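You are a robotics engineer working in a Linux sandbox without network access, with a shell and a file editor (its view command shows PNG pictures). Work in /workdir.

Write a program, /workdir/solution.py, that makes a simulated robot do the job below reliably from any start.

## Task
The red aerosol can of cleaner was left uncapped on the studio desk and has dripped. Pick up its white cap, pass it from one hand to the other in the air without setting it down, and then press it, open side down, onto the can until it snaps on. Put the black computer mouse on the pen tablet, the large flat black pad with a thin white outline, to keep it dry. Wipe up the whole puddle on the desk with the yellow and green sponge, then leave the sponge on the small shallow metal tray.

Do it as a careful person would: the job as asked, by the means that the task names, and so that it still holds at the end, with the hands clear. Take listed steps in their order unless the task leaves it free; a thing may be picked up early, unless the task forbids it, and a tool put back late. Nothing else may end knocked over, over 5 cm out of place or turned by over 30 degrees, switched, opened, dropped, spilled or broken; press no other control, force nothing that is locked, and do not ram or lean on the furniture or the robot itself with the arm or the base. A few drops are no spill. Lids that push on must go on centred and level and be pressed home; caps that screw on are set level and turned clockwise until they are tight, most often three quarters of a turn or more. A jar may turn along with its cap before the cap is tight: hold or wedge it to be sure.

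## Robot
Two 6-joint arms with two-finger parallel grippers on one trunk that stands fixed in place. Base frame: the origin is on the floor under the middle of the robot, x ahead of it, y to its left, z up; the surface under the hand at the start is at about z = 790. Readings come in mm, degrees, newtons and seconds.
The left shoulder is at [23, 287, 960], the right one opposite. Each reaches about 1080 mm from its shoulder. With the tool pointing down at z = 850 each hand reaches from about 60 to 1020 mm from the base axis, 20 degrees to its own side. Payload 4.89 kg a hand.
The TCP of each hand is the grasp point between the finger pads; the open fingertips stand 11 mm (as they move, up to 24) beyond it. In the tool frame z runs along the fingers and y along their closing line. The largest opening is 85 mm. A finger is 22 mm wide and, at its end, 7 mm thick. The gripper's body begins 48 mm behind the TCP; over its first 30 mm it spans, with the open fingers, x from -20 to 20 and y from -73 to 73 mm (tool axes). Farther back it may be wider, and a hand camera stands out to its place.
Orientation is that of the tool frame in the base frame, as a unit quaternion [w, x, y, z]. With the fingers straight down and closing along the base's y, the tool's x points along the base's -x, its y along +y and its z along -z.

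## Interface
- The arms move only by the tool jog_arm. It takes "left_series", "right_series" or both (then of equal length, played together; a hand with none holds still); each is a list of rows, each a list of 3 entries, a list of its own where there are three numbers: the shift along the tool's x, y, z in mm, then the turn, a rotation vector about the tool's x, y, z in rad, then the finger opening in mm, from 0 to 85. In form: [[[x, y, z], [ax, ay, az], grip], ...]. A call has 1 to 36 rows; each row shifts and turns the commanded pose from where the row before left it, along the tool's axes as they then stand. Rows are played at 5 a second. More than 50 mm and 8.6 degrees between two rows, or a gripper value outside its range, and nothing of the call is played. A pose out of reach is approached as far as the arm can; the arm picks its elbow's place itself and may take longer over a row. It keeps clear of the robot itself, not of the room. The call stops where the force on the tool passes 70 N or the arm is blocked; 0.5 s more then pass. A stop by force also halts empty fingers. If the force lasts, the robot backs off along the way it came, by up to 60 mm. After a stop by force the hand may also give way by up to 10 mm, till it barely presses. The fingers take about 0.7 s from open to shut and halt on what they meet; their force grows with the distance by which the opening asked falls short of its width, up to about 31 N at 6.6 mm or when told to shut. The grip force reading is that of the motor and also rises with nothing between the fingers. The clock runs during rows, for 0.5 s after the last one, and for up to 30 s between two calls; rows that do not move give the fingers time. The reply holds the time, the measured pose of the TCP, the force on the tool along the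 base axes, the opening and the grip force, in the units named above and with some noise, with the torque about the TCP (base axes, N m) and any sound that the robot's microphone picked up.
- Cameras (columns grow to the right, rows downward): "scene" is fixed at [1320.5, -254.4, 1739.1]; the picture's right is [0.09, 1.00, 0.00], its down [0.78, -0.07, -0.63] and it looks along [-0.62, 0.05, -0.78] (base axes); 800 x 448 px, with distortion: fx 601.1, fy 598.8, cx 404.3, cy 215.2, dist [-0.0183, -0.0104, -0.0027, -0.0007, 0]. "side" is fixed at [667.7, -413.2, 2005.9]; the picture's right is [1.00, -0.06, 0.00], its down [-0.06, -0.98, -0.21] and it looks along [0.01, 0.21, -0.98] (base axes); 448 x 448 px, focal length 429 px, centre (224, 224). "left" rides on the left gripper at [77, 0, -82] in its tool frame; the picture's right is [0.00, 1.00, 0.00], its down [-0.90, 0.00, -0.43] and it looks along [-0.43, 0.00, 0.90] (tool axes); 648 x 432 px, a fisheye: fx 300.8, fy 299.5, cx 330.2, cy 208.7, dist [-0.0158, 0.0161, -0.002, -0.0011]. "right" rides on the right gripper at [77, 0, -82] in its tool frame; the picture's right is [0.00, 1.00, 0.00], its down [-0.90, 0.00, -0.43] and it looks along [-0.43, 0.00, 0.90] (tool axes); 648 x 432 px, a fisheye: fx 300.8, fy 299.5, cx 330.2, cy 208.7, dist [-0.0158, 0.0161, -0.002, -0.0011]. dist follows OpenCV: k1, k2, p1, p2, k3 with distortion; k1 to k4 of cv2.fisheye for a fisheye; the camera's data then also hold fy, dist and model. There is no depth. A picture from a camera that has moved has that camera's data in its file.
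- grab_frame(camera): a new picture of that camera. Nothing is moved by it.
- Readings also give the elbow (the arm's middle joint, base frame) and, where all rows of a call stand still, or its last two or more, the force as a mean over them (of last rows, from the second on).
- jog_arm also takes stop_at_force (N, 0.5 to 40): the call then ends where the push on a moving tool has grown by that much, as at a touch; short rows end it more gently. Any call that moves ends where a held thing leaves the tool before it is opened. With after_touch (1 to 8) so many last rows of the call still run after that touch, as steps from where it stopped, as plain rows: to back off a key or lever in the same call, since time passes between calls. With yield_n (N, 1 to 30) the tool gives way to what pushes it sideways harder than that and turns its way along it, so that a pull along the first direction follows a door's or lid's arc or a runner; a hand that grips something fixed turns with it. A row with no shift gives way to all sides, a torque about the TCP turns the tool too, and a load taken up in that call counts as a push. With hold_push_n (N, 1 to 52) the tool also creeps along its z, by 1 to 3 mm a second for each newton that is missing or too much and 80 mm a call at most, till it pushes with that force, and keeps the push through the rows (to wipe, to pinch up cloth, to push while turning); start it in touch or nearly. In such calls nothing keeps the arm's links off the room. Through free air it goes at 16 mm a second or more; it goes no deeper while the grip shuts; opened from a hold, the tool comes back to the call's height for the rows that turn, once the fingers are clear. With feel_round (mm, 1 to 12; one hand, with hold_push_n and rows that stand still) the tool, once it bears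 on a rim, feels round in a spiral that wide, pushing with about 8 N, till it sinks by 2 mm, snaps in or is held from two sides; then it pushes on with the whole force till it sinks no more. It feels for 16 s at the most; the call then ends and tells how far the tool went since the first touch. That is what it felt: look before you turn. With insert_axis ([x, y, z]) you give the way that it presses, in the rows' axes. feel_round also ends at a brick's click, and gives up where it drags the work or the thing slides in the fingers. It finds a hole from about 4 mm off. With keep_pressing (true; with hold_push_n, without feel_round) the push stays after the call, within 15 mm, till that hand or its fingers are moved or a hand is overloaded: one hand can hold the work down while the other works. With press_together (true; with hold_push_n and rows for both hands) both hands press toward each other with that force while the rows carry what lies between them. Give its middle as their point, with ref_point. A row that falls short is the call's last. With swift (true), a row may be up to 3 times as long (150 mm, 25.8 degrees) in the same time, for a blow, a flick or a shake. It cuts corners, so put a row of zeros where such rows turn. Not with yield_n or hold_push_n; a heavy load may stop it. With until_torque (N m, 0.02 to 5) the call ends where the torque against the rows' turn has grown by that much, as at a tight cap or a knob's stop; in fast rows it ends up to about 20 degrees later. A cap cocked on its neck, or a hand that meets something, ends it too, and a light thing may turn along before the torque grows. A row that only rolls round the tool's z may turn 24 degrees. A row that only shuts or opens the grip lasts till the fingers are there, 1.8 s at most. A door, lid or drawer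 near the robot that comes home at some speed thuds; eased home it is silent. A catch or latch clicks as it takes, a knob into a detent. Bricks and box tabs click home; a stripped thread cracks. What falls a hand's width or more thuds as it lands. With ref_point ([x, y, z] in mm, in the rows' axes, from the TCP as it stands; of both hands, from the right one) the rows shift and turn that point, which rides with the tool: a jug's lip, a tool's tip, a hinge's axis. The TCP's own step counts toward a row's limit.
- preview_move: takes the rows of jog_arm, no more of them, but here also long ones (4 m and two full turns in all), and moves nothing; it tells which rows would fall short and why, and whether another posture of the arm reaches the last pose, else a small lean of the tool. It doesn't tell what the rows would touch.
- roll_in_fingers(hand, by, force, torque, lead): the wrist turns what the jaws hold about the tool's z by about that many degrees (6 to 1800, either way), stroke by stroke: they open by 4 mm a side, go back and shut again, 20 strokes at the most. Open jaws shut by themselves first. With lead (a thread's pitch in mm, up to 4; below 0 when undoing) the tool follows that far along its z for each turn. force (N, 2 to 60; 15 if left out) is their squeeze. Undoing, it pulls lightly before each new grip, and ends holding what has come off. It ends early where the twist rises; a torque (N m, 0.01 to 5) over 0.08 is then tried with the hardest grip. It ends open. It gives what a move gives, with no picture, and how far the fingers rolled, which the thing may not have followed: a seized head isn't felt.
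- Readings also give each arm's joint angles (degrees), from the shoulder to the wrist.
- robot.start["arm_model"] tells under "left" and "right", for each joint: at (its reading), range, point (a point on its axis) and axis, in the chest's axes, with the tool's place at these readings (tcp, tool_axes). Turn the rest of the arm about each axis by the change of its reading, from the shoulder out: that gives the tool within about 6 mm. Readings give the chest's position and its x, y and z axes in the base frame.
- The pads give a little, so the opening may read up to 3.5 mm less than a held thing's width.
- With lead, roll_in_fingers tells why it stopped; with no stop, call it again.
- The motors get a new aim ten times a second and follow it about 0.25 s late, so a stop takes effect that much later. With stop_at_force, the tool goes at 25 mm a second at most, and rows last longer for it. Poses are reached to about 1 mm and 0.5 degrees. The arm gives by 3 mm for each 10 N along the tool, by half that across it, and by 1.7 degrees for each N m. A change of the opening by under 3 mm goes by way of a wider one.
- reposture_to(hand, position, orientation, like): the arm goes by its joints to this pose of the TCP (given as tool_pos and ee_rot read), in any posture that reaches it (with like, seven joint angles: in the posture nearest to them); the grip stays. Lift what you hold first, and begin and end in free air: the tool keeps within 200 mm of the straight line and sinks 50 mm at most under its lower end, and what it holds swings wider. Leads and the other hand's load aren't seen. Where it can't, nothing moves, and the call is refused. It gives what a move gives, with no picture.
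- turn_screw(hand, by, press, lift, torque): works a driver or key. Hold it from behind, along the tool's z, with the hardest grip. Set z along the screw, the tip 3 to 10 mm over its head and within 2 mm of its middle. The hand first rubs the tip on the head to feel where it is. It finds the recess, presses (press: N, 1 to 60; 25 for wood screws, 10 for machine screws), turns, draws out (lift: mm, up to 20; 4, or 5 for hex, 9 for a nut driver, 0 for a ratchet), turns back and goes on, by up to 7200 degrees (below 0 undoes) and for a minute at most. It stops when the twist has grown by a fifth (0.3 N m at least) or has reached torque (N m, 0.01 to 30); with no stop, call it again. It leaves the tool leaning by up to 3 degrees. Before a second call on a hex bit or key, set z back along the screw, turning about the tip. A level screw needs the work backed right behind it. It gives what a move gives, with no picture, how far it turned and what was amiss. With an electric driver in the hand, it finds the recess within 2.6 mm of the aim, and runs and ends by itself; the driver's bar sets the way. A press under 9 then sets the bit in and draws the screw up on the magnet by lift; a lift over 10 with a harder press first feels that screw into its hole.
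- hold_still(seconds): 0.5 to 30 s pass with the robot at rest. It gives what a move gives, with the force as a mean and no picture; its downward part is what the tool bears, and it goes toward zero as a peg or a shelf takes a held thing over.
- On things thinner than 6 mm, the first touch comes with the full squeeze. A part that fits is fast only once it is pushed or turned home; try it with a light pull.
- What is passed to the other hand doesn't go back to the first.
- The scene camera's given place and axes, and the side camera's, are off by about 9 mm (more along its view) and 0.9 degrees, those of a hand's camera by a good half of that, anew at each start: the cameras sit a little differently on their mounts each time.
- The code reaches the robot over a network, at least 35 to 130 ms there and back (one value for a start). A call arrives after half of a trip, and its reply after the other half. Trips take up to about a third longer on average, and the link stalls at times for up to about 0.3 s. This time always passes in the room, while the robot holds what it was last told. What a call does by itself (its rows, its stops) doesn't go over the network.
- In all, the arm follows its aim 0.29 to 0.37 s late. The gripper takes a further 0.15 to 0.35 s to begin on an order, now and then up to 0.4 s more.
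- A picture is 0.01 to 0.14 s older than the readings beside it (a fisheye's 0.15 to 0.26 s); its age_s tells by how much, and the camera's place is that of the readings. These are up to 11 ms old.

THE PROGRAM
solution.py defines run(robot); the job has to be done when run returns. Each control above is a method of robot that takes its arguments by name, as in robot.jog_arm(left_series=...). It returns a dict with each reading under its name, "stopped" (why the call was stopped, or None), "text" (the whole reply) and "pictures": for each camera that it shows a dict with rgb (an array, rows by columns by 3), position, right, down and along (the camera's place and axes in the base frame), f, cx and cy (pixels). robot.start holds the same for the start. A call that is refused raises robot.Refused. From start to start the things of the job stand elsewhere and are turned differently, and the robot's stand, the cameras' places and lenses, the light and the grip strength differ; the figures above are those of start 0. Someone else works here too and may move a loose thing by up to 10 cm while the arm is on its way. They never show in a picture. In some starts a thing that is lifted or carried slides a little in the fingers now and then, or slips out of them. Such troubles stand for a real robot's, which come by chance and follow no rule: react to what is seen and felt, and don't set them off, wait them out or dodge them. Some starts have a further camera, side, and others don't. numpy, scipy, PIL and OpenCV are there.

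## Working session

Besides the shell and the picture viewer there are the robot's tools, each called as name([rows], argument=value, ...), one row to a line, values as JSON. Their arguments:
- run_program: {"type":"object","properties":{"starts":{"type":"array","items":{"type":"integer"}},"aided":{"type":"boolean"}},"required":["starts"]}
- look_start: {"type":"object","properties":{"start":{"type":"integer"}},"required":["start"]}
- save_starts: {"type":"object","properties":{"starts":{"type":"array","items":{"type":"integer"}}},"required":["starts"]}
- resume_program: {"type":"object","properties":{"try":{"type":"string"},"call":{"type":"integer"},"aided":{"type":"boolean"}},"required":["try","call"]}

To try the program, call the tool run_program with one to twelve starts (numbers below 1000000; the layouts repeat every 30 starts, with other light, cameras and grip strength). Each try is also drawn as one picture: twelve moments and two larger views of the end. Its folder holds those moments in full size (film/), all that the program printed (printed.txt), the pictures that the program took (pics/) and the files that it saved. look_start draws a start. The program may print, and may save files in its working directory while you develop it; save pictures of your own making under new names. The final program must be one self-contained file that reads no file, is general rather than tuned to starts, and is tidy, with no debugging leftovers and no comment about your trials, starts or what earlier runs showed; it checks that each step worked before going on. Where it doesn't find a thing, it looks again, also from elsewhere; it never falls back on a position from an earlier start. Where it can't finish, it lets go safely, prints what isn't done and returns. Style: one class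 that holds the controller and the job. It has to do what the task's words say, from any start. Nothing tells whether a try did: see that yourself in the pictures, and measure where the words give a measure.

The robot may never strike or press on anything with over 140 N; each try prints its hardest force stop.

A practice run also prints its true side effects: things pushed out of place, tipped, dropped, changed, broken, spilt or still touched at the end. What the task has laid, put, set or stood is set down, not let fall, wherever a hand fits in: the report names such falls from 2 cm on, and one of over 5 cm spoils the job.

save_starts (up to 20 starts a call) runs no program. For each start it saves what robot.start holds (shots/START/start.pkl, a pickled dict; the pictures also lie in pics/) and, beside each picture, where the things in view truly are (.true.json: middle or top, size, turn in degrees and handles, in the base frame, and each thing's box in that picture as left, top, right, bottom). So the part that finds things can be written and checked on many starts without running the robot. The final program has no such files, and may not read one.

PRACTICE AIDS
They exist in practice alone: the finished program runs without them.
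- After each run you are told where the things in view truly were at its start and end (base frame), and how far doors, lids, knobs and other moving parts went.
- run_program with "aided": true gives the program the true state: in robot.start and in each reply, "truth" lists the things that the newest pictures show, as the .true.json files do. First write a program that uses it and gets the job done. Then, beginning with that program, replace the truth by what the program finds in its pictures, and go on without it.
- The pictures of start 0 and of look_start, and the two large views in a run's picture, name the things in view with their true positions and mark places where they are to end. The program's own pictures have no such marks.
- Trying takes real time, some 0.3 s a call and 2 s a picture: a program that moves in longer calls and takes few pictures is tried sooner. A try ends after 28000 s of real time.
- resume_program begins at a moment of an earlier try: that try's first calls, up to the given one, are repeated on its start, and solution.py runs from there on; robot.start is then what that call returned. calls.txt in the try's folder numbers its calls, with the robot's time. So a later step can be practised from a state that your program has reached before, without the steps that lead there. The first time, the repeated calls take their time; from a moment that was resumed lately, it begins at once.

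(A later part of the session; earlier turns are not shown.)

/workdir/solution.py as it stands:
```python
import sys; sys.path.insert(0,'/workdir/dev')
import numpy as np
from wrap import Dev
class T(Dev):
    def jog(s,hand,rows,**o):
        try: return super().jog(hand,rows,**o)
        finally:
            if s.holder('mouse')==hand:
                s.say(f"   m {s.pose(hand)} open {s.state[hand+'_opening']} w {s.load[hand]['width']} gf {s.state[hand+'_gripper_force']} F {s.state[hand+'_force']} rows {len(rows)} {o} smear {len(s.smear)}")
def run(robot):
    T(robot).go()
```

run_program(starts=[139,145,138,140,124,143])

```text
start 139: the program ran to its end; ended at 1927 s after 976 calls; force stops 0; side effects: none; picture: runs/038_start139/film.png
truly, at the start (base frame, mm): lid middle [580.0, -130.0, 816.0], turned -90.0 degrees; oven cleaner can middle [665.0, -114.0, 887.0], turned -42.0 degrees; computer mouse middle [523.0, 173.0, 811.0], turned -153.0 degrees; pen tablet middle [740.0, -440.0, 794.0], turned -87.0 degrees; bench sponge middle [720.0, 10.0, 806.0]; parts tray middle [551.0, -411.0, 797.0], turned -23.0 degrees; stage piano c sharp five key middle [477.0, 124.0, 736.0], turned to -0.0 degrees (shut 0.0, open 3.0); stage piano d sharp five key middle [477.0, 96.0, 736.0], turned to -0.0 degrees (shut 0.0, open 3.0); stage piano a sharp four key middle [477.0, 166.0, 736.0], turned to -0.0 degrees (shut 0.0, open 3.0); stage piano f sharp five key middle [477.0, 54.0, 736.0], turned to -0.0 degrees (shut 0.0, open 3.0); stage piano g sharp four key middle [477.0, 193.0, 736.0], turned to -0.0 degrees (shut 0.0, open 3.0); stage piano g sharp five key middle [477.0, 28.0, 736.0], turned to -0.0 degrees (shut 0.0, open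 3.0); stage piano f sharp four key middle [477.0, 219.0, 736.0], turned to -0.0 degrees (shut 0.0, open 3.0); stage piano a sharp five key middle [477.0, 1.0, 736.0], turned to -0.0 degrees (shut 0.0, open 3.0); stage piano d five key middle [442.0, 110.0, 728.0], turned to -0.0 degrees (shut 0.0, open 3.0); stage piano g sharp seven key middle [477.0, -303.0, 736.0], turned to -0.0 degrees (shut 0.0, open 3.0)
truly, at the end (base frame, mm): lid middle [612.0, -381.0, 822.0], turned -10.0 degrees; oven cleaner can middle [665.0, -114.0, 887.0], turned -42.0 degrees; computer mouse middle [755.0, -447.0, 819.0], turned -158.0 degrees; pen tablet middle [743.0, -444.0, 794.0], turned -87.0 degrees; bench sponge middle [554.0, -427.0, 819.0]; parts tray middle [547.0, -421.0, 797.0], turned -26.0 degrees; wrist rest middle [615.0, 530.0, 798.0], turned -89.0 degrees; stage piano d sharp three key middle [477.0, 427.0, 736.0], turned to -0.0 degrees (shut 0.0, open 3.0); stage piano c sharp three key middle [477.0, 454.0, 736.0], turned to -0.0 degrees (shut 0.0, open 3.0); stage piano f sharp three key middle [477.0, 384.0, 736.0], turned to -0.0 degrees (shut 0.0, open 3.0); stage piano a sharp two key middle [477.0, 497.0, 736.0], turned to -0.0 degrees (shut 0.0, open 3.0); stage piano g sharp three key middle [477.0, 358.0, 736.0], turned to -0.0 degrees (shut 0.0, open 3.0); stage piano d three key middle [442.0, 441.0, 728.0], turned to -0.0 degrees (shut 0.0, open 3.0); stage piano e three key middle [441.0, 415.0, 728.0], turned to -0.0 degrees (shut 0.0, open 3.0); stage piano f three key middle [440.0, 396.0, 728.0], turned to -0.0 degrees (shut 0.0, open 3.0); stage piano c three key middle [441.0, 466.0, 728.0], turned to -0.0 degrees (shut 0.0, open 3.0)
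truly, parts that move: stage piano c sharp five key turns from 0 (shut) to 3 (open) degrees: -0 at the start, -0 to -0 on the way, -0 at the end; stage piano d sharp five key turns from 0 (shut) to 3 (open) degrees: -0 at the start, -0 to -0 on the way, -0 at the end; stage piano a sharp four key turns from 0 (shut) to 3 (open) degrees: -0 at the start, -0 to -0 on the way, -0 at the end; stage piano f sharp five key turns from 0 (shut) to 3 (open) degrees: -0 at the start, -0 to -0 on the way, -0 at the end; stage piano g sharp four key turns from 0 (shut) to 3 (open) degrees: -0 at the start, -0 to -0 on the way, -0 at the end; stage piano g sharp five key turns from 0 (shut) to 3 (open) degrees: -0 at the start, -0 to -0 on the way, -0 at the end; stage piano f sharp four key turns from 0 (shut) to 3 (open) degrees: -0 at the start, -0 to -0 on the way, -0 at the end; stage piano a sharp five key turns from 0 (shut) to 3 (open) degrees: -0 at the start, -0 to -0 on the way, -0 at the end
Not done: press the cap onto the can

start 145: the program ran to its end; ended at 2572 s after 1339 calls; force stops 0; side effects: none; picture: runs/038_start145/film.png
truly, at the start (base frame, mm): lid middle [530.0, -80.0, 816.0], turned -90.0 degrees; oven cleaner can middle [623.0, -84.0, 887.0], turned 117.0 degrees; computer mouse middle [565.0, 223.0, 811.0], turned -114.0 degrees; pen tablet middle [690.0, -390.0, 794.0], turned -87.0 degrees; bench sponge middle [689.0, 85.0, 806.0]; parts tray middle [493.0, -184.0, 797.0], turned -103.0 degrees; workstation c five key middle [829.0, 226.0, 854.0], turned to -0.0 degrees (shut 0.0, open 3.0); workstation d five key middle [829.0, 200.0, 854.0], turned to -0.0 degrees (shut 0.0, open 3.0); workstation b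 four key middle [828.0, 245.0, 854.0], turned to -0.0 degrees (shut 0.0, open 3.0); workstation e five key middle [829.0, 174.0, 854.0], turned to -0.0 degrees (shut 0.0, open 3.0); workstation a four key middle [827.0, 270.0, 854.0], turned to -0.0 degrees (shut 0.0, open 3.0); workstation f five key middle [828.0, 155.0, 854.0], turned to -0.0 degrees (shut 0.0, open 3.0); workstation g five key middle [827.0, 130.0, 854.0], turned to -0.0 degrees (shut 0.0, open 3.0); workstation g four key middle [827.0, 295.0, 854.0], turned to -0.0 degrees (shut 0.0, open 3.0); workstation a five key middle [827.0, 105.0, 854.0], turned to -0.0 degrees (shut 0.0, open 3.0); workstation f four key middle [828.0, 320.0, 854.0], turned to -0.0 degrees (shut 0.0, open 3.0)
truly, at the end (base frame, mm): lid middle [531.0, -96.0, 816.0], turned -88.0 degrees; oven cleaner can middle [623.0, -84.0, 887.0], turned 117.0 degrees; computer mouse middle [565.0, 223.0, 811.0], turned -114.0 degrees; pen tablet middle [690.0, -390.0, 794.0], turned -87.0 degrees; bench sponge middle [489.0, 144.0, 806.0]; parts tray middle [493.0, -184.0, 797.0], turned -103.0 degrees; wrist rest middle [565.0, 580.0, 798.0], turned -89.0 degrees; stage piano f sharp three key middle [427.0, 434.0, 736.0], turned to -0.0 degrees (shut 0.0, open 3.0); stage piano g sharp three key middle [427.0, 408.0, 736.0], turned to -0.0 degrees (shut 0.0, open 3.0); stage piano d sharp three key middle [427.0, 476.0, 736.0], turned to -0.0 degrees (shut 0.0, open 3.0); stage piano a sharp three key middle [427.0, 381.0, 736.0], turned to -0.0 degrees (shut 0.0, open 3.0); stage piano c sharp three key middle [427.0, 504.0, 736.0], turned to -0.0 degrees (shut 0.0, open 3.0); stage piano c sharp four key middle [427.0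, 339.0, 736.0], turned to -0.0 degrees (shut 0.0, open 3.0); stage piano g three key middle [390.0, 420.0, 728.0], turned to -0.0 degrees (shut 0.0, open 3.0); stage piano f three key middle [390.0, 446.0, 728.0], turned to -0.0 degrees (shut 0.0, open 3.0); stage piano e three key middle [391.0, 465.0, 728.0], turned to -0.0 degrees (shut 0.0, open 3.0)
truly, parts that move: workstation c five key turns from 0 (shut) to 3 (open) degrees: -0 at the start, -0 to -0 on the way, -0 at the end; workstation d five key turns from 0 (shut) to 3 (open) degrees: -0 at the start, -0 to -0 on the way, -0 at the end; workstation b four key turns from 0 (shut) to 3 (open) degrees: -0 at the start, -0 to -0 on the way, -0 at the end; workstation e five key turns from 0 (shut) to 3 (open) degrees: -0 at the start, -0 to -0 on the way, -0 at the end; workstation a four key turns from 0 (shut) to 3 (open) degrees: -0 at the start, -0 to -0 on the way, -0 at the end; workstation f five key turns from 0 (shut) to 3 (open) degrees: -0 at the start, -0 to -0 on the way, -0 at the end; workstation g five key turns from 0 (shut) to 3 (open) degrees: -0 at the start, -0 to -0 on the way, -0 at the end; workstation g four key turns from 0 (shut) to 3 (open) degrees: -0 at the start, -0 to -0 on the way, -0 at the end
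Not done: press the cap onto the can, put the mouse on the tablet, wipe up the puddle, put the sponge on the tray

start 138: the program ran to its end; ended at 506 s after 217 calls; force stops 0; side effects: parts tray was pushed out of place; picture: runs/038_start138/film.png
truly, at the start (base frame, mm): lid middle [580.0, -80.0, 816.0], turned -90.0 degrees; oven cleaner can middle [668.0, -99.0, 887.0], turned -169.0 degrees; computer mouse middle [656.0, 264.0, 811.0], turned 150.0 degrees; pen tablet middle [740.0, -390.0, 794.0], turned -87.0 degrees; bench sponge middle [706.0, 37.0, 806.0]; parts tray middle [500.0, -186.0, 797.0], turned 105.0 degrees; stage piano a sharp seven key middle [477.0, -279.0, 736.0], turned to -0.0 degrees (shut 0.0, open 3.0); stage piano g sharp seven key middle [477.0, -253.0, 736.0], turned to -0.0 degrees (shut 0.0, open 3.0); stage piano f sharp seven key middle [477.0, -227.0, 736.0], turned to -0.0 degrees (shut 0.0, open 3.0); stage piano c eight key middle [450.0, -312.0, 728.0], turned to -0.0 degrees (shut 0.0, open 3.0); stage piano b seven key middle [440.0, -291.0, 728.0], turned to -0.0 degrees (shut 0.0, open 3.0); stage piano a seven key middle [439.0, -266.0, 728.0], turned to -0.0 degrees (shut 0.0, open 3.0); stage piano g seven key middle [439.0, -240.0, 728.0], turned to -0.0 degrees (shut 0.0, open 3.0); stage piano d sharp seven key middle [477.0, -184.0, 736.0], turned to -0.0 degrees (shut 0.0, open 3.0); stage piano f seven key middle [440.0, -215.0, 728.0], turned to -0.0 degrees (shut 0.0, open 3.0); stage piano e seven key middle [441.0, -196.0, 728.0], turned to -0.0 degrees (shut 0.0, open 3.0)
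truly, at the end (base frame, mm): lid middle [666.0, -98.0, 980.0], turned -113.0 degrees; oven cleaner can middle [666.0, -98.0, 887.0], turned -170.0 degrees; computer mouse middle [749.0, -387.0, 819.0], turned 147.0 degrees; pen tablet middle [740.0, -390.0, 794.0], turned -87.0 degrees; bench sponge middle [465.0, -275.0, 820.0]; parts tray middle [465.0, -278.0, 797.0], turned 47.0 degrees; stage piano f sharp three key middle [477.0, 434.0, 736.0], turned to -0.0 degrees (shut 0.0, open 3.0); stage piano g sharp three key middle [477.0, 408.0, 736.0], turned to -0.0 degrees (shut 0.0, open 3.0); wrist rest middle [615.0, 580.0, 798.0], turned -89.0 degrees; stage piano d sharp three key middle [477.0, 476.0, 736.0], turned to -0.0 degrees (shut 0.0, open 3.0); stage piano a sharp three key middle [477.0, 381.0, 736.0], turned to -0.0 degrees (shut 0.0, open 3.0); stage piano g three key middle [440.0, 420.0, 728.0], turned to -0.0 degrees (shut 0.0, open 3.0); stage piano c sharp three key middle [477.0, 504.0, 736.0], turned to -0.0 degrees (shut 0.0, open 3.0); stage piano f three key middle [440.0, 446.0, 728.0], turned to -0.0 degrees (shut 0.0, open 3.0); stage piano e three key middle [441.0, 465.0, 728.0], turned to -0.0 degrees (shut 0.0, open 3.0); stage piano a three key middle [440.0, 395.0, 728.0], turned to -0.0 degrees (shut 0.0, open 3.0)
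truly, parts that move: stage piano a sharp seven key turns from 0 (shut) to 3 (open) degrees: -0 at the start, -0 to -0 on the way, -0 at the end; stage piano g sharp seven key turns from 0 (shut) to 3 (open) degrees: -0 at the start, -0 to -0 on the way, -0 at the end; stage piano f sharp seven key turns from 0 (shut) to 3 (open) degrees: -0 at the start, -0 to -0 on the way, -0 at the end; stage piano c eight key turns from 0 (shut) to 3 (open) degrees: -0 at the start, -0 to -0 on the way, -0 at the end; stage piano b seven key turns from 0 (shut) to 3 (open) degrees: -0 at the start, -0 to -0 on the way, -0 at the end; stage piano a seven key turns from 0 (shut) to 3 (open) degrees: -0 at the start, -0 to -0 on the way, -0 at the end; stage piano g seven key turns from 0 (shut) to 3 (open) degrees: -0 at the start, -0 to -0 on the way, -0 at the end; stage piano d sharp seven key turns from 0 (shut) to 3 (open) degrees: -0 at the start, -0 to -0 on the way, -0 at the end
Not done: wipe up the puddle

start 140: the program ran to its end; ended at 1486 s after 814 calls; force stops 0; side effects: parts tray was pushed out of place; pen tablet was pushed out of place; picture: runs/038_start140/film.png
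truly, at the start (base frame, mm): lid middle [630.0, -130.0, 816.0], turned -90.0 degrees; oven cleaner can middle [760.0, -104.0, 887.0], turned 65.0 degrees; computer mouse middle [751.0, 198.0, 811.0], turned 109.0 degrees; pen tablet middle [700.0, -612.0, 794.0], turned -99.0 degrees; bench sponge middle [790.0, 41.0, 806.0]; parts tray middle [708.0, -257.0, 797.0], turned -93.0 degrees; stage piano a sharp four key middle [527.0, 166.0, 736.0], turned to -0.0 degrees (shut 0.0, open 3.0); stage piano g sharp four key middle [527.0, 193.0, 736.0], turned to -0.0 degrees (shut 0.0, open 3.0); stage piano c sharp five key middle [527.0, 124.0, 736.0], turned to -0.0 degrees (shut 0.0, open 3.0); stage piano f sharp four key middle [527.0, 219.0, 736.0], turned to -0.0 degrees (shut 0.0, open 3.0); stage piano d sharp five key middle [527.0, 96.0, 736.0], turned to -0.0 degrees (shut 0.0, open 3.0); stage piano b four key middle [490.0, 155.0, 728.0], turned to -0.0 degrees (shut 0.0, open 3.0); stage piano a four key middle [489.0, 180.0, 728.0], turned to -0.0 degrees (shut 0.0, open 3.0); stage piano c five key middle [491.0, 136.0, 728.0], turned to -0.0 degrees (shut 0.0, open 3.0); stage piano g sharp seven key middle [527.0, -303.0, 736.0], turned to -0.0 degrees (shut 0.0, open 3.0); stage piano f sharp seven key middle [527.0, -276.0, 736.0], turned to -0.0 degrees (shut 0.0, open 3.0)
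truly, at the end (base frame, mm): lid middle [609.0, -418.0, 816.0], turned -146.0 degrees; oven cleaner can middle [760.0, -104.0, 887.0], turned 65.0 degrees; computer mouse middle [713.0, -608.0, 819.0], turned 120.0 degrees; pen tablet middle [693.0, -665.0, 794.0], turned -93.0 degrees; bench sponge middle [763.0, -346.0, 820.0]; parts tray middle [766.0, -346.0, 797.0], turned -43.0 degrees; stage piano d sharp three key middle [527.0, 427.0, 736.0], turned to -0.0 degrees (shut 0.0, open 3.0); stage piano c sharp three key middle [527.0, 454.0, 736.0], turned to -0.0 degrees (shut 0.0, open 3.0); stage piano d three key middle [492.0, 441.0, 728.0], turned to -0.0 degrees (shut 0.0, open 3.0); stage piano e three key middle [491.0, 415.0, 728.0], turned to -0.0 degrees (shut 0.0, open 3.0); stage piano f sharp three key middle [527.0, 384.0, 736.0], turned to -0.0 degrees (shut 0.0, open 3.0); wrist rest middle [665.0, 530.0, 798.0], turned -89.0 degrees; stage piano f three key middle [490.0, 396.0, 728.0], turned to -0.0 degrees (shut 0.0, open 3.0); stage piano c three key middle [491.0, 466.0, 728.0], turned to -0.0 degrees (shut 0.0, open 3.0); stage piano a sharp two key middle [527.0, 497.0, 736.0], turned to -0.0 degrees (shut 0.0, open 3.0); stage piano b two key middle [490.0, 485.0, 728.0], turned to -0.0 degrees (shut 0.0, open 3.0)
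truly, parts that move: stage piano a sharp four key turns from 0 (shut) to 3 (open) degrees: -0 at the start, -0 to -0 on the way, -0 at the end; stage piano g sharp four key turns from 0 (shut) to 3 (open) degrees: -0 at the start, -0 to -0 on the way, -0 at the end; stage piano c sharp five key turns from 0 (shut) to 3 (open) degrees: -0 at the start, -0 to -0 on the way, -0 at the end; stage piano f sharp four key turns from 0 (shut) to 3 (open) degrees: -0 at the start, -0 to -0 on the way, -0 at the end; stage piano d sharp five key turns from 0 (shut) to 3 (open) degrees: -0 at the start, -0 to -0 on the way, -0 at the end; stage piano b four key turns from 0 (shut) to 3 (open) degrees: -0 at the start, -0 to -0 on the way, -0 at the end; stage piano a four key turns from 0 (shut) to 3 (open) degrees: -0 at the start, -0 to -0 on the way, -0 at the end; stage piano c five key turns from 0 (shut) to 3 (open) degrees: -0 at the start, -0 to -0 on the way, -0 at the end
Not done: press the cap onto the can, wipe up the puddle

start 124: the program ran to its end; ended at 2404 s after 1196 calls; force stops 0; side effects: parts tray was pushed out of place; picture: runs/038_start124/film.png
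truly, at the start (base frame, mm): lid middle [580.0, -80.0, 816.0], turned -90.0 degrees; oven cleaner can middle [718.0, -56.0, 887.0], turned 8.0 degrees; computer mouse middle [544.0, 224.0, 811.0], turned 39.0 degrees; pen tablet middle [740.0, -390.0, 794.0], turned -87.0 degrees; bench sponge middle [701.0, 96.0, 806.0]; parts tray middle [509.0, -255.0, 797.0], turned 113.0 degrees
truly, at the end (base frame, mm): lid middle [720.0, -60.0, 980.0], turned -75.0 degrees; oven cleaner can middle [720.0, -60.0, 887.0], turned 8.0 degrees; computer mouse middle [573.0, -255.0, 811.0], turned 32.0 degrees; pen tablet middle [740.0, -390.0, 794.0], turned -87.0 degrees; bench sponge middle [552.0, -112.0, 806.0]; parts tray middle [511.0, -335.0, 797.0], turned 83.0 degrees; stage piano f sharp three key middle [477.0, 434.0, 736.0], turned to -0.0 degrees (shut 0.0, open 3.0); stage piano g sharp three key middle [477.0, 408.0, 736.0], turned to -0.0 degrees (shut 0.0, open 3.0); wrist rest middle [615.0, 580.0, 798.0], turned -89.0 degrees; stage piano d sharp three key middle [477.0, 476.0, 736.0], turned to -0.0 degrees (shut 0.0, open 3.0); stage piano a sharp three key middle [477.0, 381.0, 736.0], turned to -0.0 degrees (shut 0.0, open 3.0); stage piano c sharp three key middle [477.0, 504.0, 736.0], turned to -0.0 degrees (shut 0.0, open 3.0); stage piano g three key middle [440.0, 420.0, 728.0], turned to -0.0 degrees (shut 0.0, open 3.0); stage piano f three key middle [440.0, 446.0, 728.0], turned to -0.0 degrees (shut 0.0, open 3.0); stage piano e three key middle [441.0, 465.0, 728.0], turned to -0.0 degrees (shut 0.0, open 3.0); stage piano a three key middle [440.0, 395.0, 728.0], turned to -0.0 degrees (shut 0.0, open 3.0)
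truly, parts that move: clip launcher track one pan knob turns from 0 (shut) to 270 (open) degrees: 135 at the start, 135 to 135 on the way, 135 at the end; clip launcher track two pan knob turns from 0 (shut) to 270 (open) degrees: 135 at the start, 135 to 135 on the way, 135 at the end; clip launcher track three pan knob turns from 0 (shut) to 270 (open) degrees: 135 at the start, 135 to 135 on the way, 135 at the end; clip launcher track four pan knob turns from 0 (shut) to 270 (open) degrees: 135 at the start, 135 to 135 on the way, 135 at the end; workstation c seven key turns from 0 (shut) to 3 (open) degrees: -0 at the start, -0 to -0 on the way, -0 at the end; workstation b six key turns from 0 (shut) to 3 (open) degrees: -0 at the start, -0 to -0 on the way, -0 at the end; clip launcher track five pan knob turns from 0 (shut) to 270 (open) degrees: 135 at the start, 135 to 135 on the way, 135 at the end; workstation a six key turns from 0 (shut) to 3 (open) degrees: -0 at the start, -0 to -0 on the way, -0 at the end
Not done: put the mouse on the tablet, put the sponge on the tray

start 143: the program ran to its end; ended at 723 s after 341 calls; force stops 0; side effects: none; picture: runs/038_start143/film.png
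truly, at the start (base frame, mm): lid middle [580.0, -80.0, 816.0], turned -90.0 degrees; oven cleaner can middle [738.0, -78.0, 887.0], turned -177.0 degrees; computer mouse middle [556.0, 230.0, 811.0], turned -179.0 degrees; pen tablet middle [740.0, -390.0, 794.0], turned -87.0 degrees; bench sponge middle [716.0, 71.0, 806.0]; parts tray middle [506.0, -473.0, 797.0], turned -62.0 degrees; clip launcher tap button middle [903.0, -452.0, 833.0], slid to -0.0 (shut 0.0, open 2.0); clip launcher track six pan knob middle [904.0, -382.0, 839.0], turned to 135.0 degrees (shut 0.0, open 270.0); clip launcher track five pan knob middle [902.0, -350.0, 839.0], turned to 135.0 degrees (shut 0.0, open 270.0); clip launcher scene button middle [906.0, -512.0, 833.0], slid to -0.0 (shut 0.0, open 2.0); clip launcher track four pan knob middle [901.0, -318.0, 839.0], turned to 135.0 degrees (shut 0.0, open 270.0); clip launcher track three pan knob middle [899.0, -286.0, 839.0], turned to 135.0 degrees (shut 0.0, open 270.0); clip launcher stop all button middle [909.0, -572.0, 833.0], slid to -0.0 (shut 0.0, open 2.0); clip launcher track two pan knob middle [897.0, -254.0, 839.0], turned to 135.0 degrees (shut 0.0, open 270.0); clip launcher track one pan knob middle [896.0, -222.0, 839.0], turned to 135.0 degrees (shut 0.0, open 270.0); clip launcher track eight clip one button middle [978.0, -443.0, 832.0], slid to -0.0 (shut 0.0, open 2.0)
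truly, at the end (base frame, mm): lid middle [735.0, -74.0, 980.0], turned -83.0 degrees; oven cleaner can middle [735.0, -74.0, 887.0], turned -176.0 degrees; computer mouse middle [745.0, -389.0, 819.0], turned 175.0 degrees; pen tablet middle [740.0, -390.0, 794.0], turned -87.0 degrees; bench sponge middle [507.0, -480.0, 819.0]; parts tray middle [506.0, -473.0, 797.0], turned -62.0 degrees; stage piano f sharp three key middle [477.0, 434.0, 736.0], turned to -0.0 degrees (shut 0.0, open 3.0); stage piano g sharp three key middle [477.0, 408.0, 736.0], turned to -0.0 degrees (shut 0.0, open 3.0); wrist rest middle [615.0, 580.0, 798.0], turned -89.0 degrees; stage piano a sharp three key middle [477.0, 381.0, 736.0], turned to -0.0 degrees (shut 0.0, open 3.0); stage piano d sharp three key middle [477.0, 476.0, 736.0], turned to -0.0 degrees (shut 0.0, open 3.0); stage piano g three key middle [440.0, 420.0, 728.0], turned to -0.0 degrees (shut 0.0, open 3.0); stage piano f three key middle [440.0, 446.0, 728.0], turned to -0.0 degrees (shut 0.0, open 3.0); stage piano c sharp three key middle [477.0, 504.0, 736.0], turned to -0.0 degrees (shut 0.0, open 3.0); stage piano a three key middle [440.0, 395.0, 728.0], turned to -0.0 degrees (shut 0.0, open 3.0); stage piano e three key middle [441.0, 465.0, 728.0], turned to -0.0 degrees (shut 0.0, open 3.0)
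truly, parts that move: clip launcher tap button slides from 0 (shut) to 2 (open) mm: -0 at the start, -0 to -0 on the way, -0 at the end; clip launcher track six pan knob turns from 0 (shut) to 270 (open) degrees: 135 at the start, 135 to 135 on the way, 135 at the end; clip launcher track five pan knob turns from 0 (shut) to 270 (open) degrees: 135 at the start, 135 to 135 on the way, 135 at the end; clip launcher scene button slides from 0 (shut) to 2 (open) mm: -0 at the start, -0 to -0 on the way, -0 at the end; clip launcher track four pan knob turns from 0 (shut) to 270 (open) degrees: 135 at the start, 135 to 135 on the way, 135 at the end; clip launcher track three pan knob turns from 0 (shut) to 270 (open) degrees: 135 at the start, 135 to 135 on the way, 135 at the end; clip launcher stop all button slides from 0 (shut) to 2 (open) mm: -0 at the start, -0 to -0 on the way, -0 at the end; clip launcher track two pan knob turns from 0 (shut) to 270 (open) degrees: 135 at the start, 135 to 135 on the way, 135 at the end
The job is done.
```

```bash
cd /workdir; md5sum solution.py; for s in 139 145 138; do echo "== $s"; grep -v "  find " runs/038_start$s/out.txt | cut -c1-210 | head -34; tail -1 runs/038_start$s/out.txt; done
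```

```text
72d8193fcb1f40f9de3b9a2578cfb8ec  solution.py
== 139
  20.7 c12 [8] DeskJob.track() missing 1 required positional argument: 'path'
  20.7 c12 [8] 'left'
 111.7 c60 [26] the cap is nowhere to be seen
 171.3 c94 [38] the cap is nowhere to be seen
 232.9 c130 [50] the cap is nowhere to be seen
 292.1 c164 [62] the cap is nowhere to be seen
 354.8 c201 [74] the cap is nowhere to be seen
 412.6 c234 [86] the cap is nowhere to be seen
 471.6 c268 [98] the cap is nowhere to be seen
 527.2 c299 [110] the cap is nowhere to be seen
 586.1 c333 [122] the cap is nowhere to be seen
 643.1 c365 [134] the cap is nowhere to be seen
 701.2 c398 [146] the cap is nowhere to be seen
 757.4 c429 [158] the cap is nowhere to be seen
 856.8 c476 [174]   grip right [520.7 177.7 805.3 124.8   0.6   0.1] 74.1 33.0
 858.1 c477 [174]    m [520.9 177.6 813.  124.8   0.2  -0.3] open 74.1 w 74.1 gf 33.3 F [-0.1, -0.5, -0.5] rows 3 {} smear 0
 867.3 c478 [174]    m [ 571.9 -347.1  820.4  126.6   -0.1   -0.1] open 74.1 w 74.1 gf 33.2 F [-0.3, -0.7, -0.8] rows 30 {} smear 0
 868.4 c479 [174]    m [ 574.1 -347.3  821.2  127.3    0.3    0.3] open 74.1 w 74.1 gf 33.1 F [-0.8, 0.2, -0.9] rows 2 {} smear 0
 877.4 c480 [174]    m [ 751.1 -441.1  825.6  120.3    0.1   -0.4] open 74.1 w 74.1 gf 33.3 F [-0.2, 0.2, -1.7] rows 32 {'stop_at_force': 2} smear 0
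 880.1 c482 [175]   right [ 752.1 -442.9  813.4  120.3    0.1   -0.2] F[0.6, -0.2, -0.2] stopped in row 8 (right hand): the force on the tool changed 
 880.1 c482 [175]    m [ 752.1 -442.9  813.4  120.3    0.1   -0.2] open 74.6 w 74.1 gf 33.0 F [0.6, -0.2, -0.2] rows 15 {'stop_at_force': 2} smear 0
 881.6 c483 [175] the mouse is set down at [ 752. -443.]
 889.4 c489 [178] done: put the mouse on the tablet
 956.6 c525 [192] the sponge is at [715.  10.]
 979.0 c533 [194]   grip left [720.5  12.4 825.7 -90.   -0.1   0.2] 39.5 8.3
 996.0 c537 [194]   left [567.1 -72.8 830.8 -30.   -0.3  -0.2] F[0.5, 0.1, 1.7] stopped in row 19 (left hand): the force on the tool changed 
1050.0 c548 [195] done: wipe up the puddle
1080.6 c558 [198]   left [568.1  -2.3 831.7   0.5   0.3   0.3] F[0.5, -0.6, 1.2] stopped in row 19 (left hand): the force on the tool changed 
1088.4 c562 [198] the sponge is set down at [568.  -2.]
1112.2 c571 [201]   grip right [573.1  -2.6 824.9   0.6   0.3   0.5] 39.5 8.6
1133.2 c578 [202]   right [ 553.5 -427.2  842.6  -26.2   -0.3   -0.4] F[-0.8, -0.9, 0.8] stopped in row 21 (right hand): the force on the tool change 
1140.2 c582 [202] the sponge is set down at [ 554. -427.]
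1163.5 c594 [207]   grip right [ 550.8 -428.2  839.3  -25.7   -0.2    0.2] 39.0 7.0
1178.3 c601 [208]   right [ 552.6 -428.7  843.2  -25.4    0.2   -0.1] F[0.0, -0.6, 2.1] stopped in row 21 (right hand): the force on the tool change 
1927.3 c976 [311] real 5115 {'left': array([0., 0., 0., 0., 0., 0.]), 'right': array([0., 0., 0., 0., 0., 0.])}
== 145
  20.9 c12 [8] DeskJob.track() missing 1 required positional argument: 'path'
  20.9 c12 [8] 'left'
 106.3 c54 [26] the cap is nowhere to be seen
 161.2 c83 [38] the cap is nowhere to be seen
 218.3 c114 [50] the cap is nowhere to be seen
 275.0 c145 [62] the cap is nowhere to be seen
 329.3 c174 [74] the cap is nowhere to be seen
 383.9 c203 [86] the cap is nowhere to be seen
 440.5 c234 [98] the cap is nowhere to be seen
 497.3 c265 [110] the cap is nowhere to be seen
 554.8 c297 [122] the cap is nowhere to be seen
 610.1 c327 [134] the cap is nowhere to be seen
 664.3 c356 [146] the cap is nowhere to be seen
 721.1 c387 [158] the cap is nowhere to be seen
 796.6 c427 [172] the tablet is nowhere to be seen
 852.6 c455 [184] the tablet is nowhere to be seen
 911.5 c486 [196] the tablet is nowhere to be seen
 971.0 c517 [208] the tablet is nowhere to be seen
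1029.5 c547 [220] the tablet is nowhere to be seen
1089.6 c578 [232] the tablet is nowhere to be seen
1146.5 c606 [244] the tablet is nowhere to be seen
1203.8 c635 [256] the tablet is nowhere to be seen
1263.1 c665 [268] the tablet is nowhere to be seen
1320.8 c695 [280] the tablet is nowhere to be seen
1380.8 c726 [292] the tablet is nowhere to be seen
1444.6 c759 [304] the tablet is nowhere to be seen
1509.8 c793 [318] the mouse is at [560. 214.]
1509.8 c793 [318] the sponge is at [691.  73.]
1538.0 c799 [319]   left [685.1  75.7 845.4   0.1  -0.1  -0.1] F[0.5, 0.1, 0.2] stopped in row 28 (left hand): the force on the tool changed 
1544.1 c801 [319] the sponge is drawn into the open
1548.9 c803 [320] the sponge is now at [642. 116.]
1560.2 c810 [322]   grip left [642.2 116.4 825.8 -96.5   0.4   0.6] 40.0 8.2
1568.8 c815 [322] the sponge slipped out of the left hand
1580.4 c822 [324]   grip left [634.6 117.3 826.9 -96.3   0.2   0.7] 40.5 7.0
2572.2 c1339 [493] real 5609 {'left': array([0., 0., 0., 0., 0., 0.]), 'right': array([0., 0., 0., 0., 0., 0.])}
== 138
  20.5 c12 [8] DeskJob.track() missing 1 required positional argument: 'path'
  20.5 c12 [8] 'left'
  97.9 c49 [22]   grip left [577.2 -77.5 830.6 -39.9  20.1   0.1] 57.1 22.9
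 119.4 c57 [24]   grip right [ 573.9  -82.9 1025.4   33.5   83.1   -0. ] 56.6 22.3
 124.3 c60 [24] the cap is passed from the left hand to the right
 145.9 c70 [27]   right [660.6 -99.1 973.5  27.9  80.9  -0.2] F[0.8, 0.2, 1.6] stopped in row 16 (right hand): the force on the tool change snap
 147.6 c71 [27]   right [660.6 -99.3 973.5  27.8  80.6  -0.1] F[0.8, -0.7, 0.3] stopped in row 6 (right hand): the force on the tool changed 
 147.6 c71 [27] the cap has snapped on
 151.8 c74 [28] done: press the cap onto the can
 245.9 c115 [44]   grip right [654.2 259.6 807.3  58.5  10.2   0.2] 73.4 22.6
 247.2 c116 [44]    m [653.6 260.  815.8  58.5  10.1   0.1] open 73.4 w 73.4 gf 23.0 F [-0.8, 1.2, -1.9] rows 3 {} smear 0
 256.6 c117 [44]    m [ 574.3 -273.3  823.8   60.5   10.    -0.2] open 70.0 w 73.4 gf 22.2 F [0.9, 0.1, -0.7] rows 32 {} smear 0
 256.6 c117 [44] the mouse has shifted in the fingers or touched something
 258.3 c118 [44]   right [ 575.3 -272.6  819.    60.5   10.1   -0. ] F[-0.3, 0.7, -0.1] stopped in row 6 (right hand): the force on the tool changed 
 258.3 c118 [44]    m [ 575.3 -272.6  819.    60.5   10.1   -0. ] open 70.0 w 73.4 gf 21.9 F [-0.3, 0.7, -0.1] rows 13 {'stop_at_force': 2} smear 0
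 260.0 c119 [44] the mouse is set down at [ 575. -273.]
 263.1 c121 [45] the mouse is now at [ 583. -258.]
 272.9 c127 [47]   grip right [ 584.5 -257.   814.2   70.9    0.    -0.2] 71.9 22.7
 274.1 c128 [47]    m [ 584.3 -257.   823.5   70.9    0.    -0.2] open 71.9 w 71.9 gf 22.7 F [-0.3, -0.6, -1.2] rows 3 {} smear 0
 278.0 c129 [47]    m [ 576.2 -259.5  831.5   69.8    0.    -0.2] open 71.9 w 71.9 gf 22.6 F [-1.3, -0.5, -1.4] rows 4 {'stop_at_force': 2} smear 0
 279.9 c130 [47]    m [ 578.9 -326.9  831.    61.1    0.2   -0.3] open 71.9 w 71.9 gf 22.3 F [-0.6, 0.4, -1.1] rows 6 {} smear 0
 288.1 c131 [47]    m [ 747.2 -389.7  834.    59.9   -0.2    0.3] open 71.9 w 71.9 gf 22.9 F [-0.3, -0.8, -1.3] rows 29 {'stop_at_force': 2} smear 0
 290.5 c133 [48]   right [ 748.  -389.   822.6   59.9   -0.2    0.3] F[-1.5, 0.4, -0.5] stopped in row 8 (right hand): the force on the tool changed 
 290.5 c133 [48]    m [ 748.  -389.   822.6   59.9   -0.2    0.3] open 71.9 w 71.9 gf 22.4 F [-1.5, 0.4, -0.5] rows 14 {'stop_at_force': 2} smear 0
 292.2 c134 [48] the mouse is set down at [ 748. -389.]
 299.8 c140 [51] done: put the mouse on the tablet
 362.1 c173 [65] the tray is at [ 463. -274.]
 362.1 c173 [65] the sponge is at [702.  39.]
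 381.2 c180 [67]   grip left [704.8  40.2 824.8 -54.6   0.    0.4] 40.8 8.1
 396.4 c184 [67]   left [591.8 -30.8 829.6 -29.8   0.2   0.3] F[0.1, 0.4, 2.0] stopped in row 18 (left hand): the force on the tool changed 
 423.0 c192 [68] the desk is not yet seen to be dry at [610. 126.]
 434.1 c194 [68]   left [623.5  53.3 829.9  15.1   0.    0. ] F[-0.2, -0.8, 0.3] stopped in row 19 (left hand): the force on the tool changed 
 454.6 c200 [69] the desk is not yet seen to be dry at [ 587. -110.]
 454.6 c200 [69] there is no room to wipe
 505.8 c217 [73] real 1506 {'left': array([0., 0., 0., 0., 0., 0.]), 'right': array([0., 0., 0., 0., 0., 0.])}
```

```bash
cd /workdir; diff dev/solution_v4.py dev/built.py; for s in 139 145 138 140 124 143; do tail -1 runs/038_start$s/out.txt; done; ls -la dev/*.py | tail -50; uptime
```

```text
30a31
> OVER_PUDDLE = 15.0
45a47
>         self.smear = np.zeros((0, 2))
694,697c696,698
<     def hover(self, hand, poses):
<         """The poses at the height where the load just clears the desk, the puddle and the low things."""
<         poses, load = np.array(poses, float), self.load[hand]
<         points = np.concatenate([load['points'][36:72:2], *self.finger_parts(self.state[hand + '_opening'])[:2]])
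---
>     def rises(self, hand, poses):
>         """How much higher a load has to go at these poses to clear the low things, and to clear the puddle."""
>         points = np.vstack([self.load[hand]['points'][36:72:2], *self.finger_parts(self.state[hand + '_opening'])[:2]])
699c700
<         rise = np.zeros(poses.shape[:-1])
---
>         things, puddle = np.zeros((2, *poses.shape[:-1]))
702c703
<             rise = np.maximum(rise, near * (self.place[name][2] - DESK + SIZE[name][2] + 3))
---
>             things = np.maximum(things, near * (self.place[name][2] - DESK + SIZE[name][2] + 3))
704,705c705,711
<             rise = np.maximum(rise, 6 * np.clip((90 - spatial.cKDTree(self.wet).query(poses[..., :2])[0]) / 25, 0, 1))
<         poses[..., 2] = DESK + load['height'] + HOVER + rise
---
>             puddle = OVER_PUDDLE * np.clip((95 - spatial.cKDTree(self.wet).query(poses[..., :2])[0]) / 20, 0, 1)
>         return things, puddle
> 
>     def hover(self, hand, poses):
>         """The poses at the height where the load just clears the desk, the puddle and the low things."""
>         poses = np.array(poses, float)
>         poses[..., 2] = DESK + self.load[hand]['height'] + HOVER + np.maximum(*self.rises(hand, poses))
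716c722
<             extra += np.clip(50 - wet.query(paths[..., :2])[0], 0, 50) / 20
---
>             extra += np.clip(50 - wet.query(paths[..., :2])[0], 0, 50) / 40
966,971c972,985
<         """Carries a load low, and by touch near other things; gives whether it got there as it was gripped."""
<         opening, low = self.state[hand + '_opening'], DESK + self.load[hand]['height'] + HOVER + 7
<         for near, stretch in itertools.groupby(self.low_route(hand, goal), lambda pose: pose[2] > low):
<             if not near:
<                 self.move(hand, list(stretch))
<             elif self.feel(hand, list(stretch), 2, 10):
---
>         """Carries a load low, and by touch near other things; gives whether it got there as it was gripped.
> 
>         The puddle is crossed in one go. Unless the grip is the same afterward, the way beyond counts as smeared.
>         """
>         path = self.low_route(hand, goal)
>         things, puddle = self.rises(hand, path)
>         near, wet = things > 7, puddle == OVER_PUDDLE
>         for stretch in np.split(np.arange(len(path)), 1 + np.flatnonzero(np.diff(np.where(wet, 2, near)))):
>             smear = self.smear
>             if wet[stretch[0]]:
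>                 self.smear = np.r_[smear, self.track(hand, path[stretch[len(stretch) // 2:]])]
>             if not near[stretch].any():
>                 self.move(hand, path[stretch])
>             elif self.feel(hand, path[stretch], 2, 10):
973c987
<             if abs(self.state[hand + '_opening'] - opening) > 2.5 or self.state[hand + '_force'][2] > 2:
---
>             if abs(self.state[hand + '_opening'] - self.load[hand]['width']) > 1.5 or self.state[hand + '_force'][2] > 2:
974a989
>             self.smear = smear
976a992,996
>     def track(self, hand, path):
>         """Points (x, y) that a hand's load covers along a path."""
>         points = path[:, None, :3] + self.load[hand]['points'][::7] @ np.swapaxes(self.axes(path), -1, -2)
>         return points.reshape(-1, 3)[:, :2]
> 
998c1018
<         self.load[hand] = dict(name=name, height=pose[2] - place[2])
---
>         self.load[hand] = dict(name=name, width=opening, height=pose[2] - place[2])
1519a1540
>         self.wet, self.smear = np.r_[self.wet, self.smear], self.smear[:0]
1927.3 c976 [311] real 5115 {'left': array([0., 0., 0., 0., 0., 0.]), 'right': array([0., 0., 0., 0., 0., 0.])}
2572.2 c1339 [493] real 5609 {'left': array([0., 0., 0., 0., 0., 0.]), 'right': array([0., 0., 0., 0., 0., 0.])}
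 505.8 c217 [73] real 1506 {'left': array([0., 0., 0., 0., 0., 0.]), 'right': array([0., 0., 0., 0., 0., 0.])}
1485.7 c814 [332] real 3177 {'left': array([0., 0., 0., 0., 0., 0.]), 'right': array([0., 0., 0., 0., 0., 0.])}
2404.4 c1196 [270] real 8704 {'left': array([0., 0., 0., 0., 0., 0.]), 'right': array([0., 0., 0., 0., 0., 0.])}
 722.6 c341 [125] real 1850 {'left': array([0., 0., 0., 0., 0., 0.]), 'right': array([0., 0., 0., 0., 0., 0.])}
-rw-r--r-- 1 agent agent  3781 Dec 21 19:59 dev/cal.py
-rw-r--r-- 1 agent agent  2291 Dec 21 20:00 dev/cal2.py
-rw-r--r-- 1 agent agent  2872 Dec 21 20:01 dev/cal3.py
-rw-r--r-- 1 agent agent   919 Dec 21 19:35 dev/cam.py
-rw-r--r-- 1 agent agent  3208 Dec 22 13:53 dev/e1.py
-rw-r--r-- 1 agent agent   585 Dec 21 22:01 dev/ed.py
-rw-r--r-- 1 agent agent  3792 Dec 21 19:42 dev/lab.py
-rw-r--r-- 1 agent agent  1014 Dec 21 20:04 dev/lay.py
-rw-r--r-- 1 agent agent   906 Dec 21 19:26 dev/mont.py
-rw-r--r-- 1 agent agent  1596 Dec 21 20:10 dev/off.py
-rw-r--r-- 1 agent agent   501 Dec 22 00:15 dev/off2.py
-rw-r--r-- 1 agent agent  1298 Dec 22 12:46 dev/off3.py
-rw-r--r-- 1 agent agent   934 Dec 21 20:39 dev/ovl.py
-rw-r--r-- 1 agent agent  7105 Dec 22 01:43 dev/p_cam.py
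-rw-r--r-- 1 agent agent 17289 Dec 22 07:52 dev/p_find.py
-rw-r--r-- 1 agent agent  7020 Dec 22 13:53 dev/p_head.py
-rw-r--r-- 1 agent agent 28213 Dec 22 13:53 dev/p_job.py
-rw-r--r-- 1 agent agent  6380 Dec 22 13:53 dev/p_move.py
-rw-r--r-- 1 agent agent 21688 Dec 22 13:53 dev/p_plan.py
-rw-r--r-- 1 agent agent   682 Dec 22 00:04 dev/resume_tpl.py
-rw-r--r-- 1 agent agent  1165 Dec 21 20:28 dev/setup.py
-rw-r--r-- 1 agent agent   489 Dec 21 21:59 dev/show.py
-rw-r--r-- 1 agent agent   494 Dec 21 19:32 dev/showlog.py
-rw-r--r-- 1 agent agent 78716 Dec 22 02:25 dev/solution_v1.py
-rw-r--r-- 1 agent agent 85018 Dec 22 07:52 dev/solution_v2.py
-rw-r--r-- 1 agent agent 85147 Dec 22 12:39 dev/solution_v3.py
-rw-r--r-- 1 agent agent 86684 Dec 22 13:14 dev/solution_v4.py
-rw-r--r-- 1 agent agent   658 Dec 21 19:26 dev/summ.py
-rw-r--r-- 1 agent agent  1952 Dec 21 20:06 dev/sweep.py
-rw-r--r-- 1 agent agent   201 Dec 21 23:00 dev/t.py
-rw-r--r-- 1 agent agent  1533 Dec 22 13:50 dev/t_after.py
-rw-r--r-- 1 agent agent  1074 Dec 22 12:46 dev/t_can.py
-rw-r--r-- 1 agent agent  1145 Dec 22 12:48 dev/t_can2.py
-rw-r--r-- 1 agent agent   475 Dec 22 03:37 dev/t_crop.py
-rw-r--r-- 1 agent agent   574 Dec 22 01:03 dev/t_drop.py
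-rw-r--r-- 1 agent agent  1468 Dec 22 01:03 dev/t_drop2.py
-rw-r--r-- 1 agent agent  1565 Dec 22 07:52 dev/t_dry.py
-rw-r--r-- 1 agent agent  1401 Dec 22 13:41 dev/t_dry2.py
-rw-r--r-- 1 agent agent  1934 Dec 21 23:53 dev/t_low.py
-rw-r--r-- 1 agent agent   716 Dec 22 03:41 dev/t_post.py
-rw-r--r-- 1 agent agent  1213 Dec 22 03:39 dev/t_post2.py
-rw-r--r-- 1 agent agent   837 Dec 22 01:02 dev/t_res.py
-rw-r--r-- 1 agent agent  1234 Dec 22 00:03 dev/t_sag.py
-rw-r--r-- 1 agent agent  1282 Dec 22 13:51 dev/t_seq.py
-rw-r--r-- 1 agent agent   359 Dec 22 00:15 dev/t_sp.py
-rw-r--r-- 1 agent agent   795 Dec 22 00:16 dev/t_sv.py
-rw-r--r-- 1 agent agent   920 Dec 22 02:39 dev/t_tip.py
-rw-r--r-- 1 agent agent  1189 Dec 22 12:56 dev/test_cap.py
-rw-r--r-- 1 agent agent   477 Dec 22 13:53 dev/test_mouse.py
-rw-r--r-- 1 agent agent  2584 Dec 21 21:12 dev/wrap.py
 16:31:19 up  4:31,  0 users,  load average: 0.00, 0.04, 0.06
```

```bash
cd /workdir; cat dev/p_cam.py | sed -n 1,130p
```

```text
    # Cameras

    def look(self, hand):
        return self.make_view(hand, self.robot.grab_frame(camera=hand)['pictures'][hand])

    def make_view(self, hand, picture):
        """A picture with its camera's data, the desk's colour and the hand's own place in it."""
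        view = dict(picture, hand=hand, axes=np.array([picture[k] for k in ('right', 'down', 'along')], float))
        rgb = picture['rgb'].astype(np.float32)
        pose, parts = self.pose(hand), self.finger_parts(self.state[hand + '_opening'])
        if self.holder('sponge') == hand:
            parts.append(self.load[hand]['points'])
        view.update(log=np.log(rgb + 12), grey=np.log(rgb.mean(2) + 12),
                    hidden=[pose[:3] + part @ self.axes(pose).T for part in parts])
        self.mask(view)
        log, grey = view['log'][view['clear'] > 0], view['grey'][view['clear'] > 0]
        low, high = np.percentile(grey, (15, 60))
        view['desk'] = np.median(log[(grey >= low) & (grey <= high)], 0)
        view['tint'] = view['log'] - view['desk']
        return view

    def mask(self, view):
        """Marks the pixels that the hand does not cover."""
        rows, columns = np.indices(view['grey'].shape)
        clear = (np.hypot(columns - view['cx'], rows - view['cy']) < 1.05 * view['f']).astype(np.uint8)
        for part in view['hidden']:
            cv2.fillConvexPoly(clear, cv2.convexHull(self.project(view, part).astype(np.int32)), 0)
        clear[-25:] = 0
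        view['clear'] = cv2.erode(clear, np.ones((17, 17), np.uint8)).astype(np.float32)

    def eye(self, view, mount=None):
        """The camera's place and axes, corrected for how it really sits on its mount."""
        mount = self.mount[view['hand']] if mount is None else mount
        turn = Rotation.from_rotvec(mount[3:], degrees=True).as_matrix()
        return view['position'] + mount[:3] @ view['axes'], turn @ view['axes']

    def project(self, view, points):
        position, axes = self.eye(view)
        local = (points - position) @ axes.T
        radius = np.hypot(local[..., 0], local[..., 1]) + 1e-9
        angle = np.minimum(np.arctan2(radius, local[..., 2]), 1.6)
        scale = angle * np.polyval([*view['dist'][::-1], 1], angle ** 2) / radius
        return local[..., :2] * scale[..., None] * (view['f'], view['fy']) + (view['cx'], view['cy'])

    @staticmethod
    def grid(area, z, step):
        x, y = np.meshgrid(np.arange(area[0], area[1], step), np.arange(area[2], area[3], step), indexing='ij')
        return np.stack([x, y, np.full_like(x, z, float)], -1)

    def top_view(self, view, layer, grid, steepest=50):
        """A layer of a view drawn onto a level grid, and a weight that falls as the view gets slanted."""
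        pixels = self.project(view, grid).astype(np.float32)
        ray = grid - self.eye(view)[0]
        slant = np.degrees(np.arctan2(np.hypot(ray[..., 0], ray[..., 1]), -ray[..., 2]))
        weight = cv2.remap(view['clear'], pixels, None, cv2.INTER_NEAREST) * np.clip((steepest - slant) / 15, 0, 1)
        return cv2.remap(view[layer], pixels, None, cv2.INTER_LINEAR, borderMode=cv2.BORDER_REPLICATE), weight

    def blend(self, views, layer, grid, steepest=50):
        """The weighted mean of a layer over the views, on a level grid, and where anything is seen."""
        total = weights = 0
        for view in views:
            top, weight = self.top_view(view, layer, grid, steepest)
            total, weights = total + (weight.T * top.T).T, weights + weight
        return (total.T / np.maximum(weights, 1e-3).T).T.astype(np.float32), weights > 0.1

    def track(self, views):
        """Desk features seen in two views: the views' numbers and the two rays in the cameras' axes."""
        step, window = 1.25, (19, 19)
        grid = self.grid(WORKSPACE, DESK, step)
        tops = []
        for view in views:
            top, weight = self.top_view(view, 'grey', grid)
            top = cv2.GaussianBlur(top, (0, 0), 1) - cv2.GaussianBlur(top, (0, 0), 5)
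            top /= np.sqrt(cv2.GaussianBlur(top * top, (0, 0), 6) + 0.022 ** 2)
            tops.append((np.clip(128 + 45 * top, 0, 255).astype(np.uint8),
                         cv2.erode((weight > 0.2).astype(np.uint8), np.ones(window, np.uint8))))
        pairs, rays = [], []
        for i, j in itertools.combinations(range(len(views)), 2):
            first = cv2.goodFeaturesToTrack(tops[i][0], 400, 0.05, 7, mask=tops[i][1] & tops[j][1], blockSize=11)
            if first is None:
                continue
            second = cv2.calcOpticalFlowPyrLK(tops[i][0], tops[j][0], first, None, winSize=window, maxLevel=2)[0]
            for a, b in zip(first[:, 0], second[:, 0]):
                patches = [cv2.getRectSubPix(tops[k][0], window, p.tolist()) for k, p in ((i, a), (j, b))]
                if cv2.matchTemplate(*patches, cv2.TM_CCOEFF_NORMED)[0, 0] > 0.8:
                    pairs.append((i, j))
                    rays.append([axes @ (grid[0, 0] + (p[1] * step, p[0] * step, 0) - position)
                                 for (position, axes), p in ((self.eye(views[i]), a), (self.eye(views[j]), b))])
        rays = np.array(rays).reshape(-1, 2, 3)
        return np.array(pairs, int).reshape(-1, 2), rays / np.linalg.norm(rays, axis=2, keepdims=True)

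    def calibrate(self, views):
        """Finds how both cameras sit on their mounts: rays to one feature must meet, mostly on the desk."""
        pairs, rays = self.track(views)
        if len(pairs) < 100:
            return

        def meet(x):
            mounts = dict(zip(SIDE, x.reshape(2, 6)))
            positions, axes = map(np.array, zip(*(self.eye(view, mounts[view['hand']]) for view in views)))
            a, b = np.einsum('nkij,nki->knj', axes[pairs], rays)
            base, normal = positions[pairs[:, 1]] - positions[pairs[:, 0]], np.cross(a, b)
            parallax = np.linalg.norm(normal, axis=1) + 1e-6
            reach = np.sum(np.cross(base, b) * normal, 1) / parallax ** 2
            return np.sum(base * normal, 1) / parallax, positions[pairs[:, 0], 2] + reach * a[:, 2] - DESK, parallax

        def residuals(x, scale, on_desk):
            gap, height, parallax = meet(x)
            errors = np.r_[gap[parallax_ok], (height * parallax)[on_desk]] / scale
            expected = np.tile([4, 4, 8, 0.5, 0.5, 0.5], 2)
            return np.r_[scale * np.sign(errors) * np.sqrt(np.log1p(errors ** 2)), x / expected]

        x = np.concatenate([self.mount[hand] for hand in SIDE])
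        parallax_ok = meet(x)[2] > 0.15
        on_desk = np.zeros(len(pairs), bool)
        for scale in (3, 1, 0.7, 0.7):
            x = optimize.least_squares(residuals, x, args=(scale, on_desk)).x
            if scale <= 1:
                gap, height, _ = meet(x)
                good = parallax_ok & (abs(gap) < 1.5)
                level = max(np.arange(-5, 4, 0.5), key=lambda h: np.sum(good & (abs(height - h) < 2)))
                on_desk = good & (abs(height - level) < 3.5)
        self.mount = dict(zip(SIDE, x.reshape(2, 6)))
        for view in views:
            self.mask(view)
```

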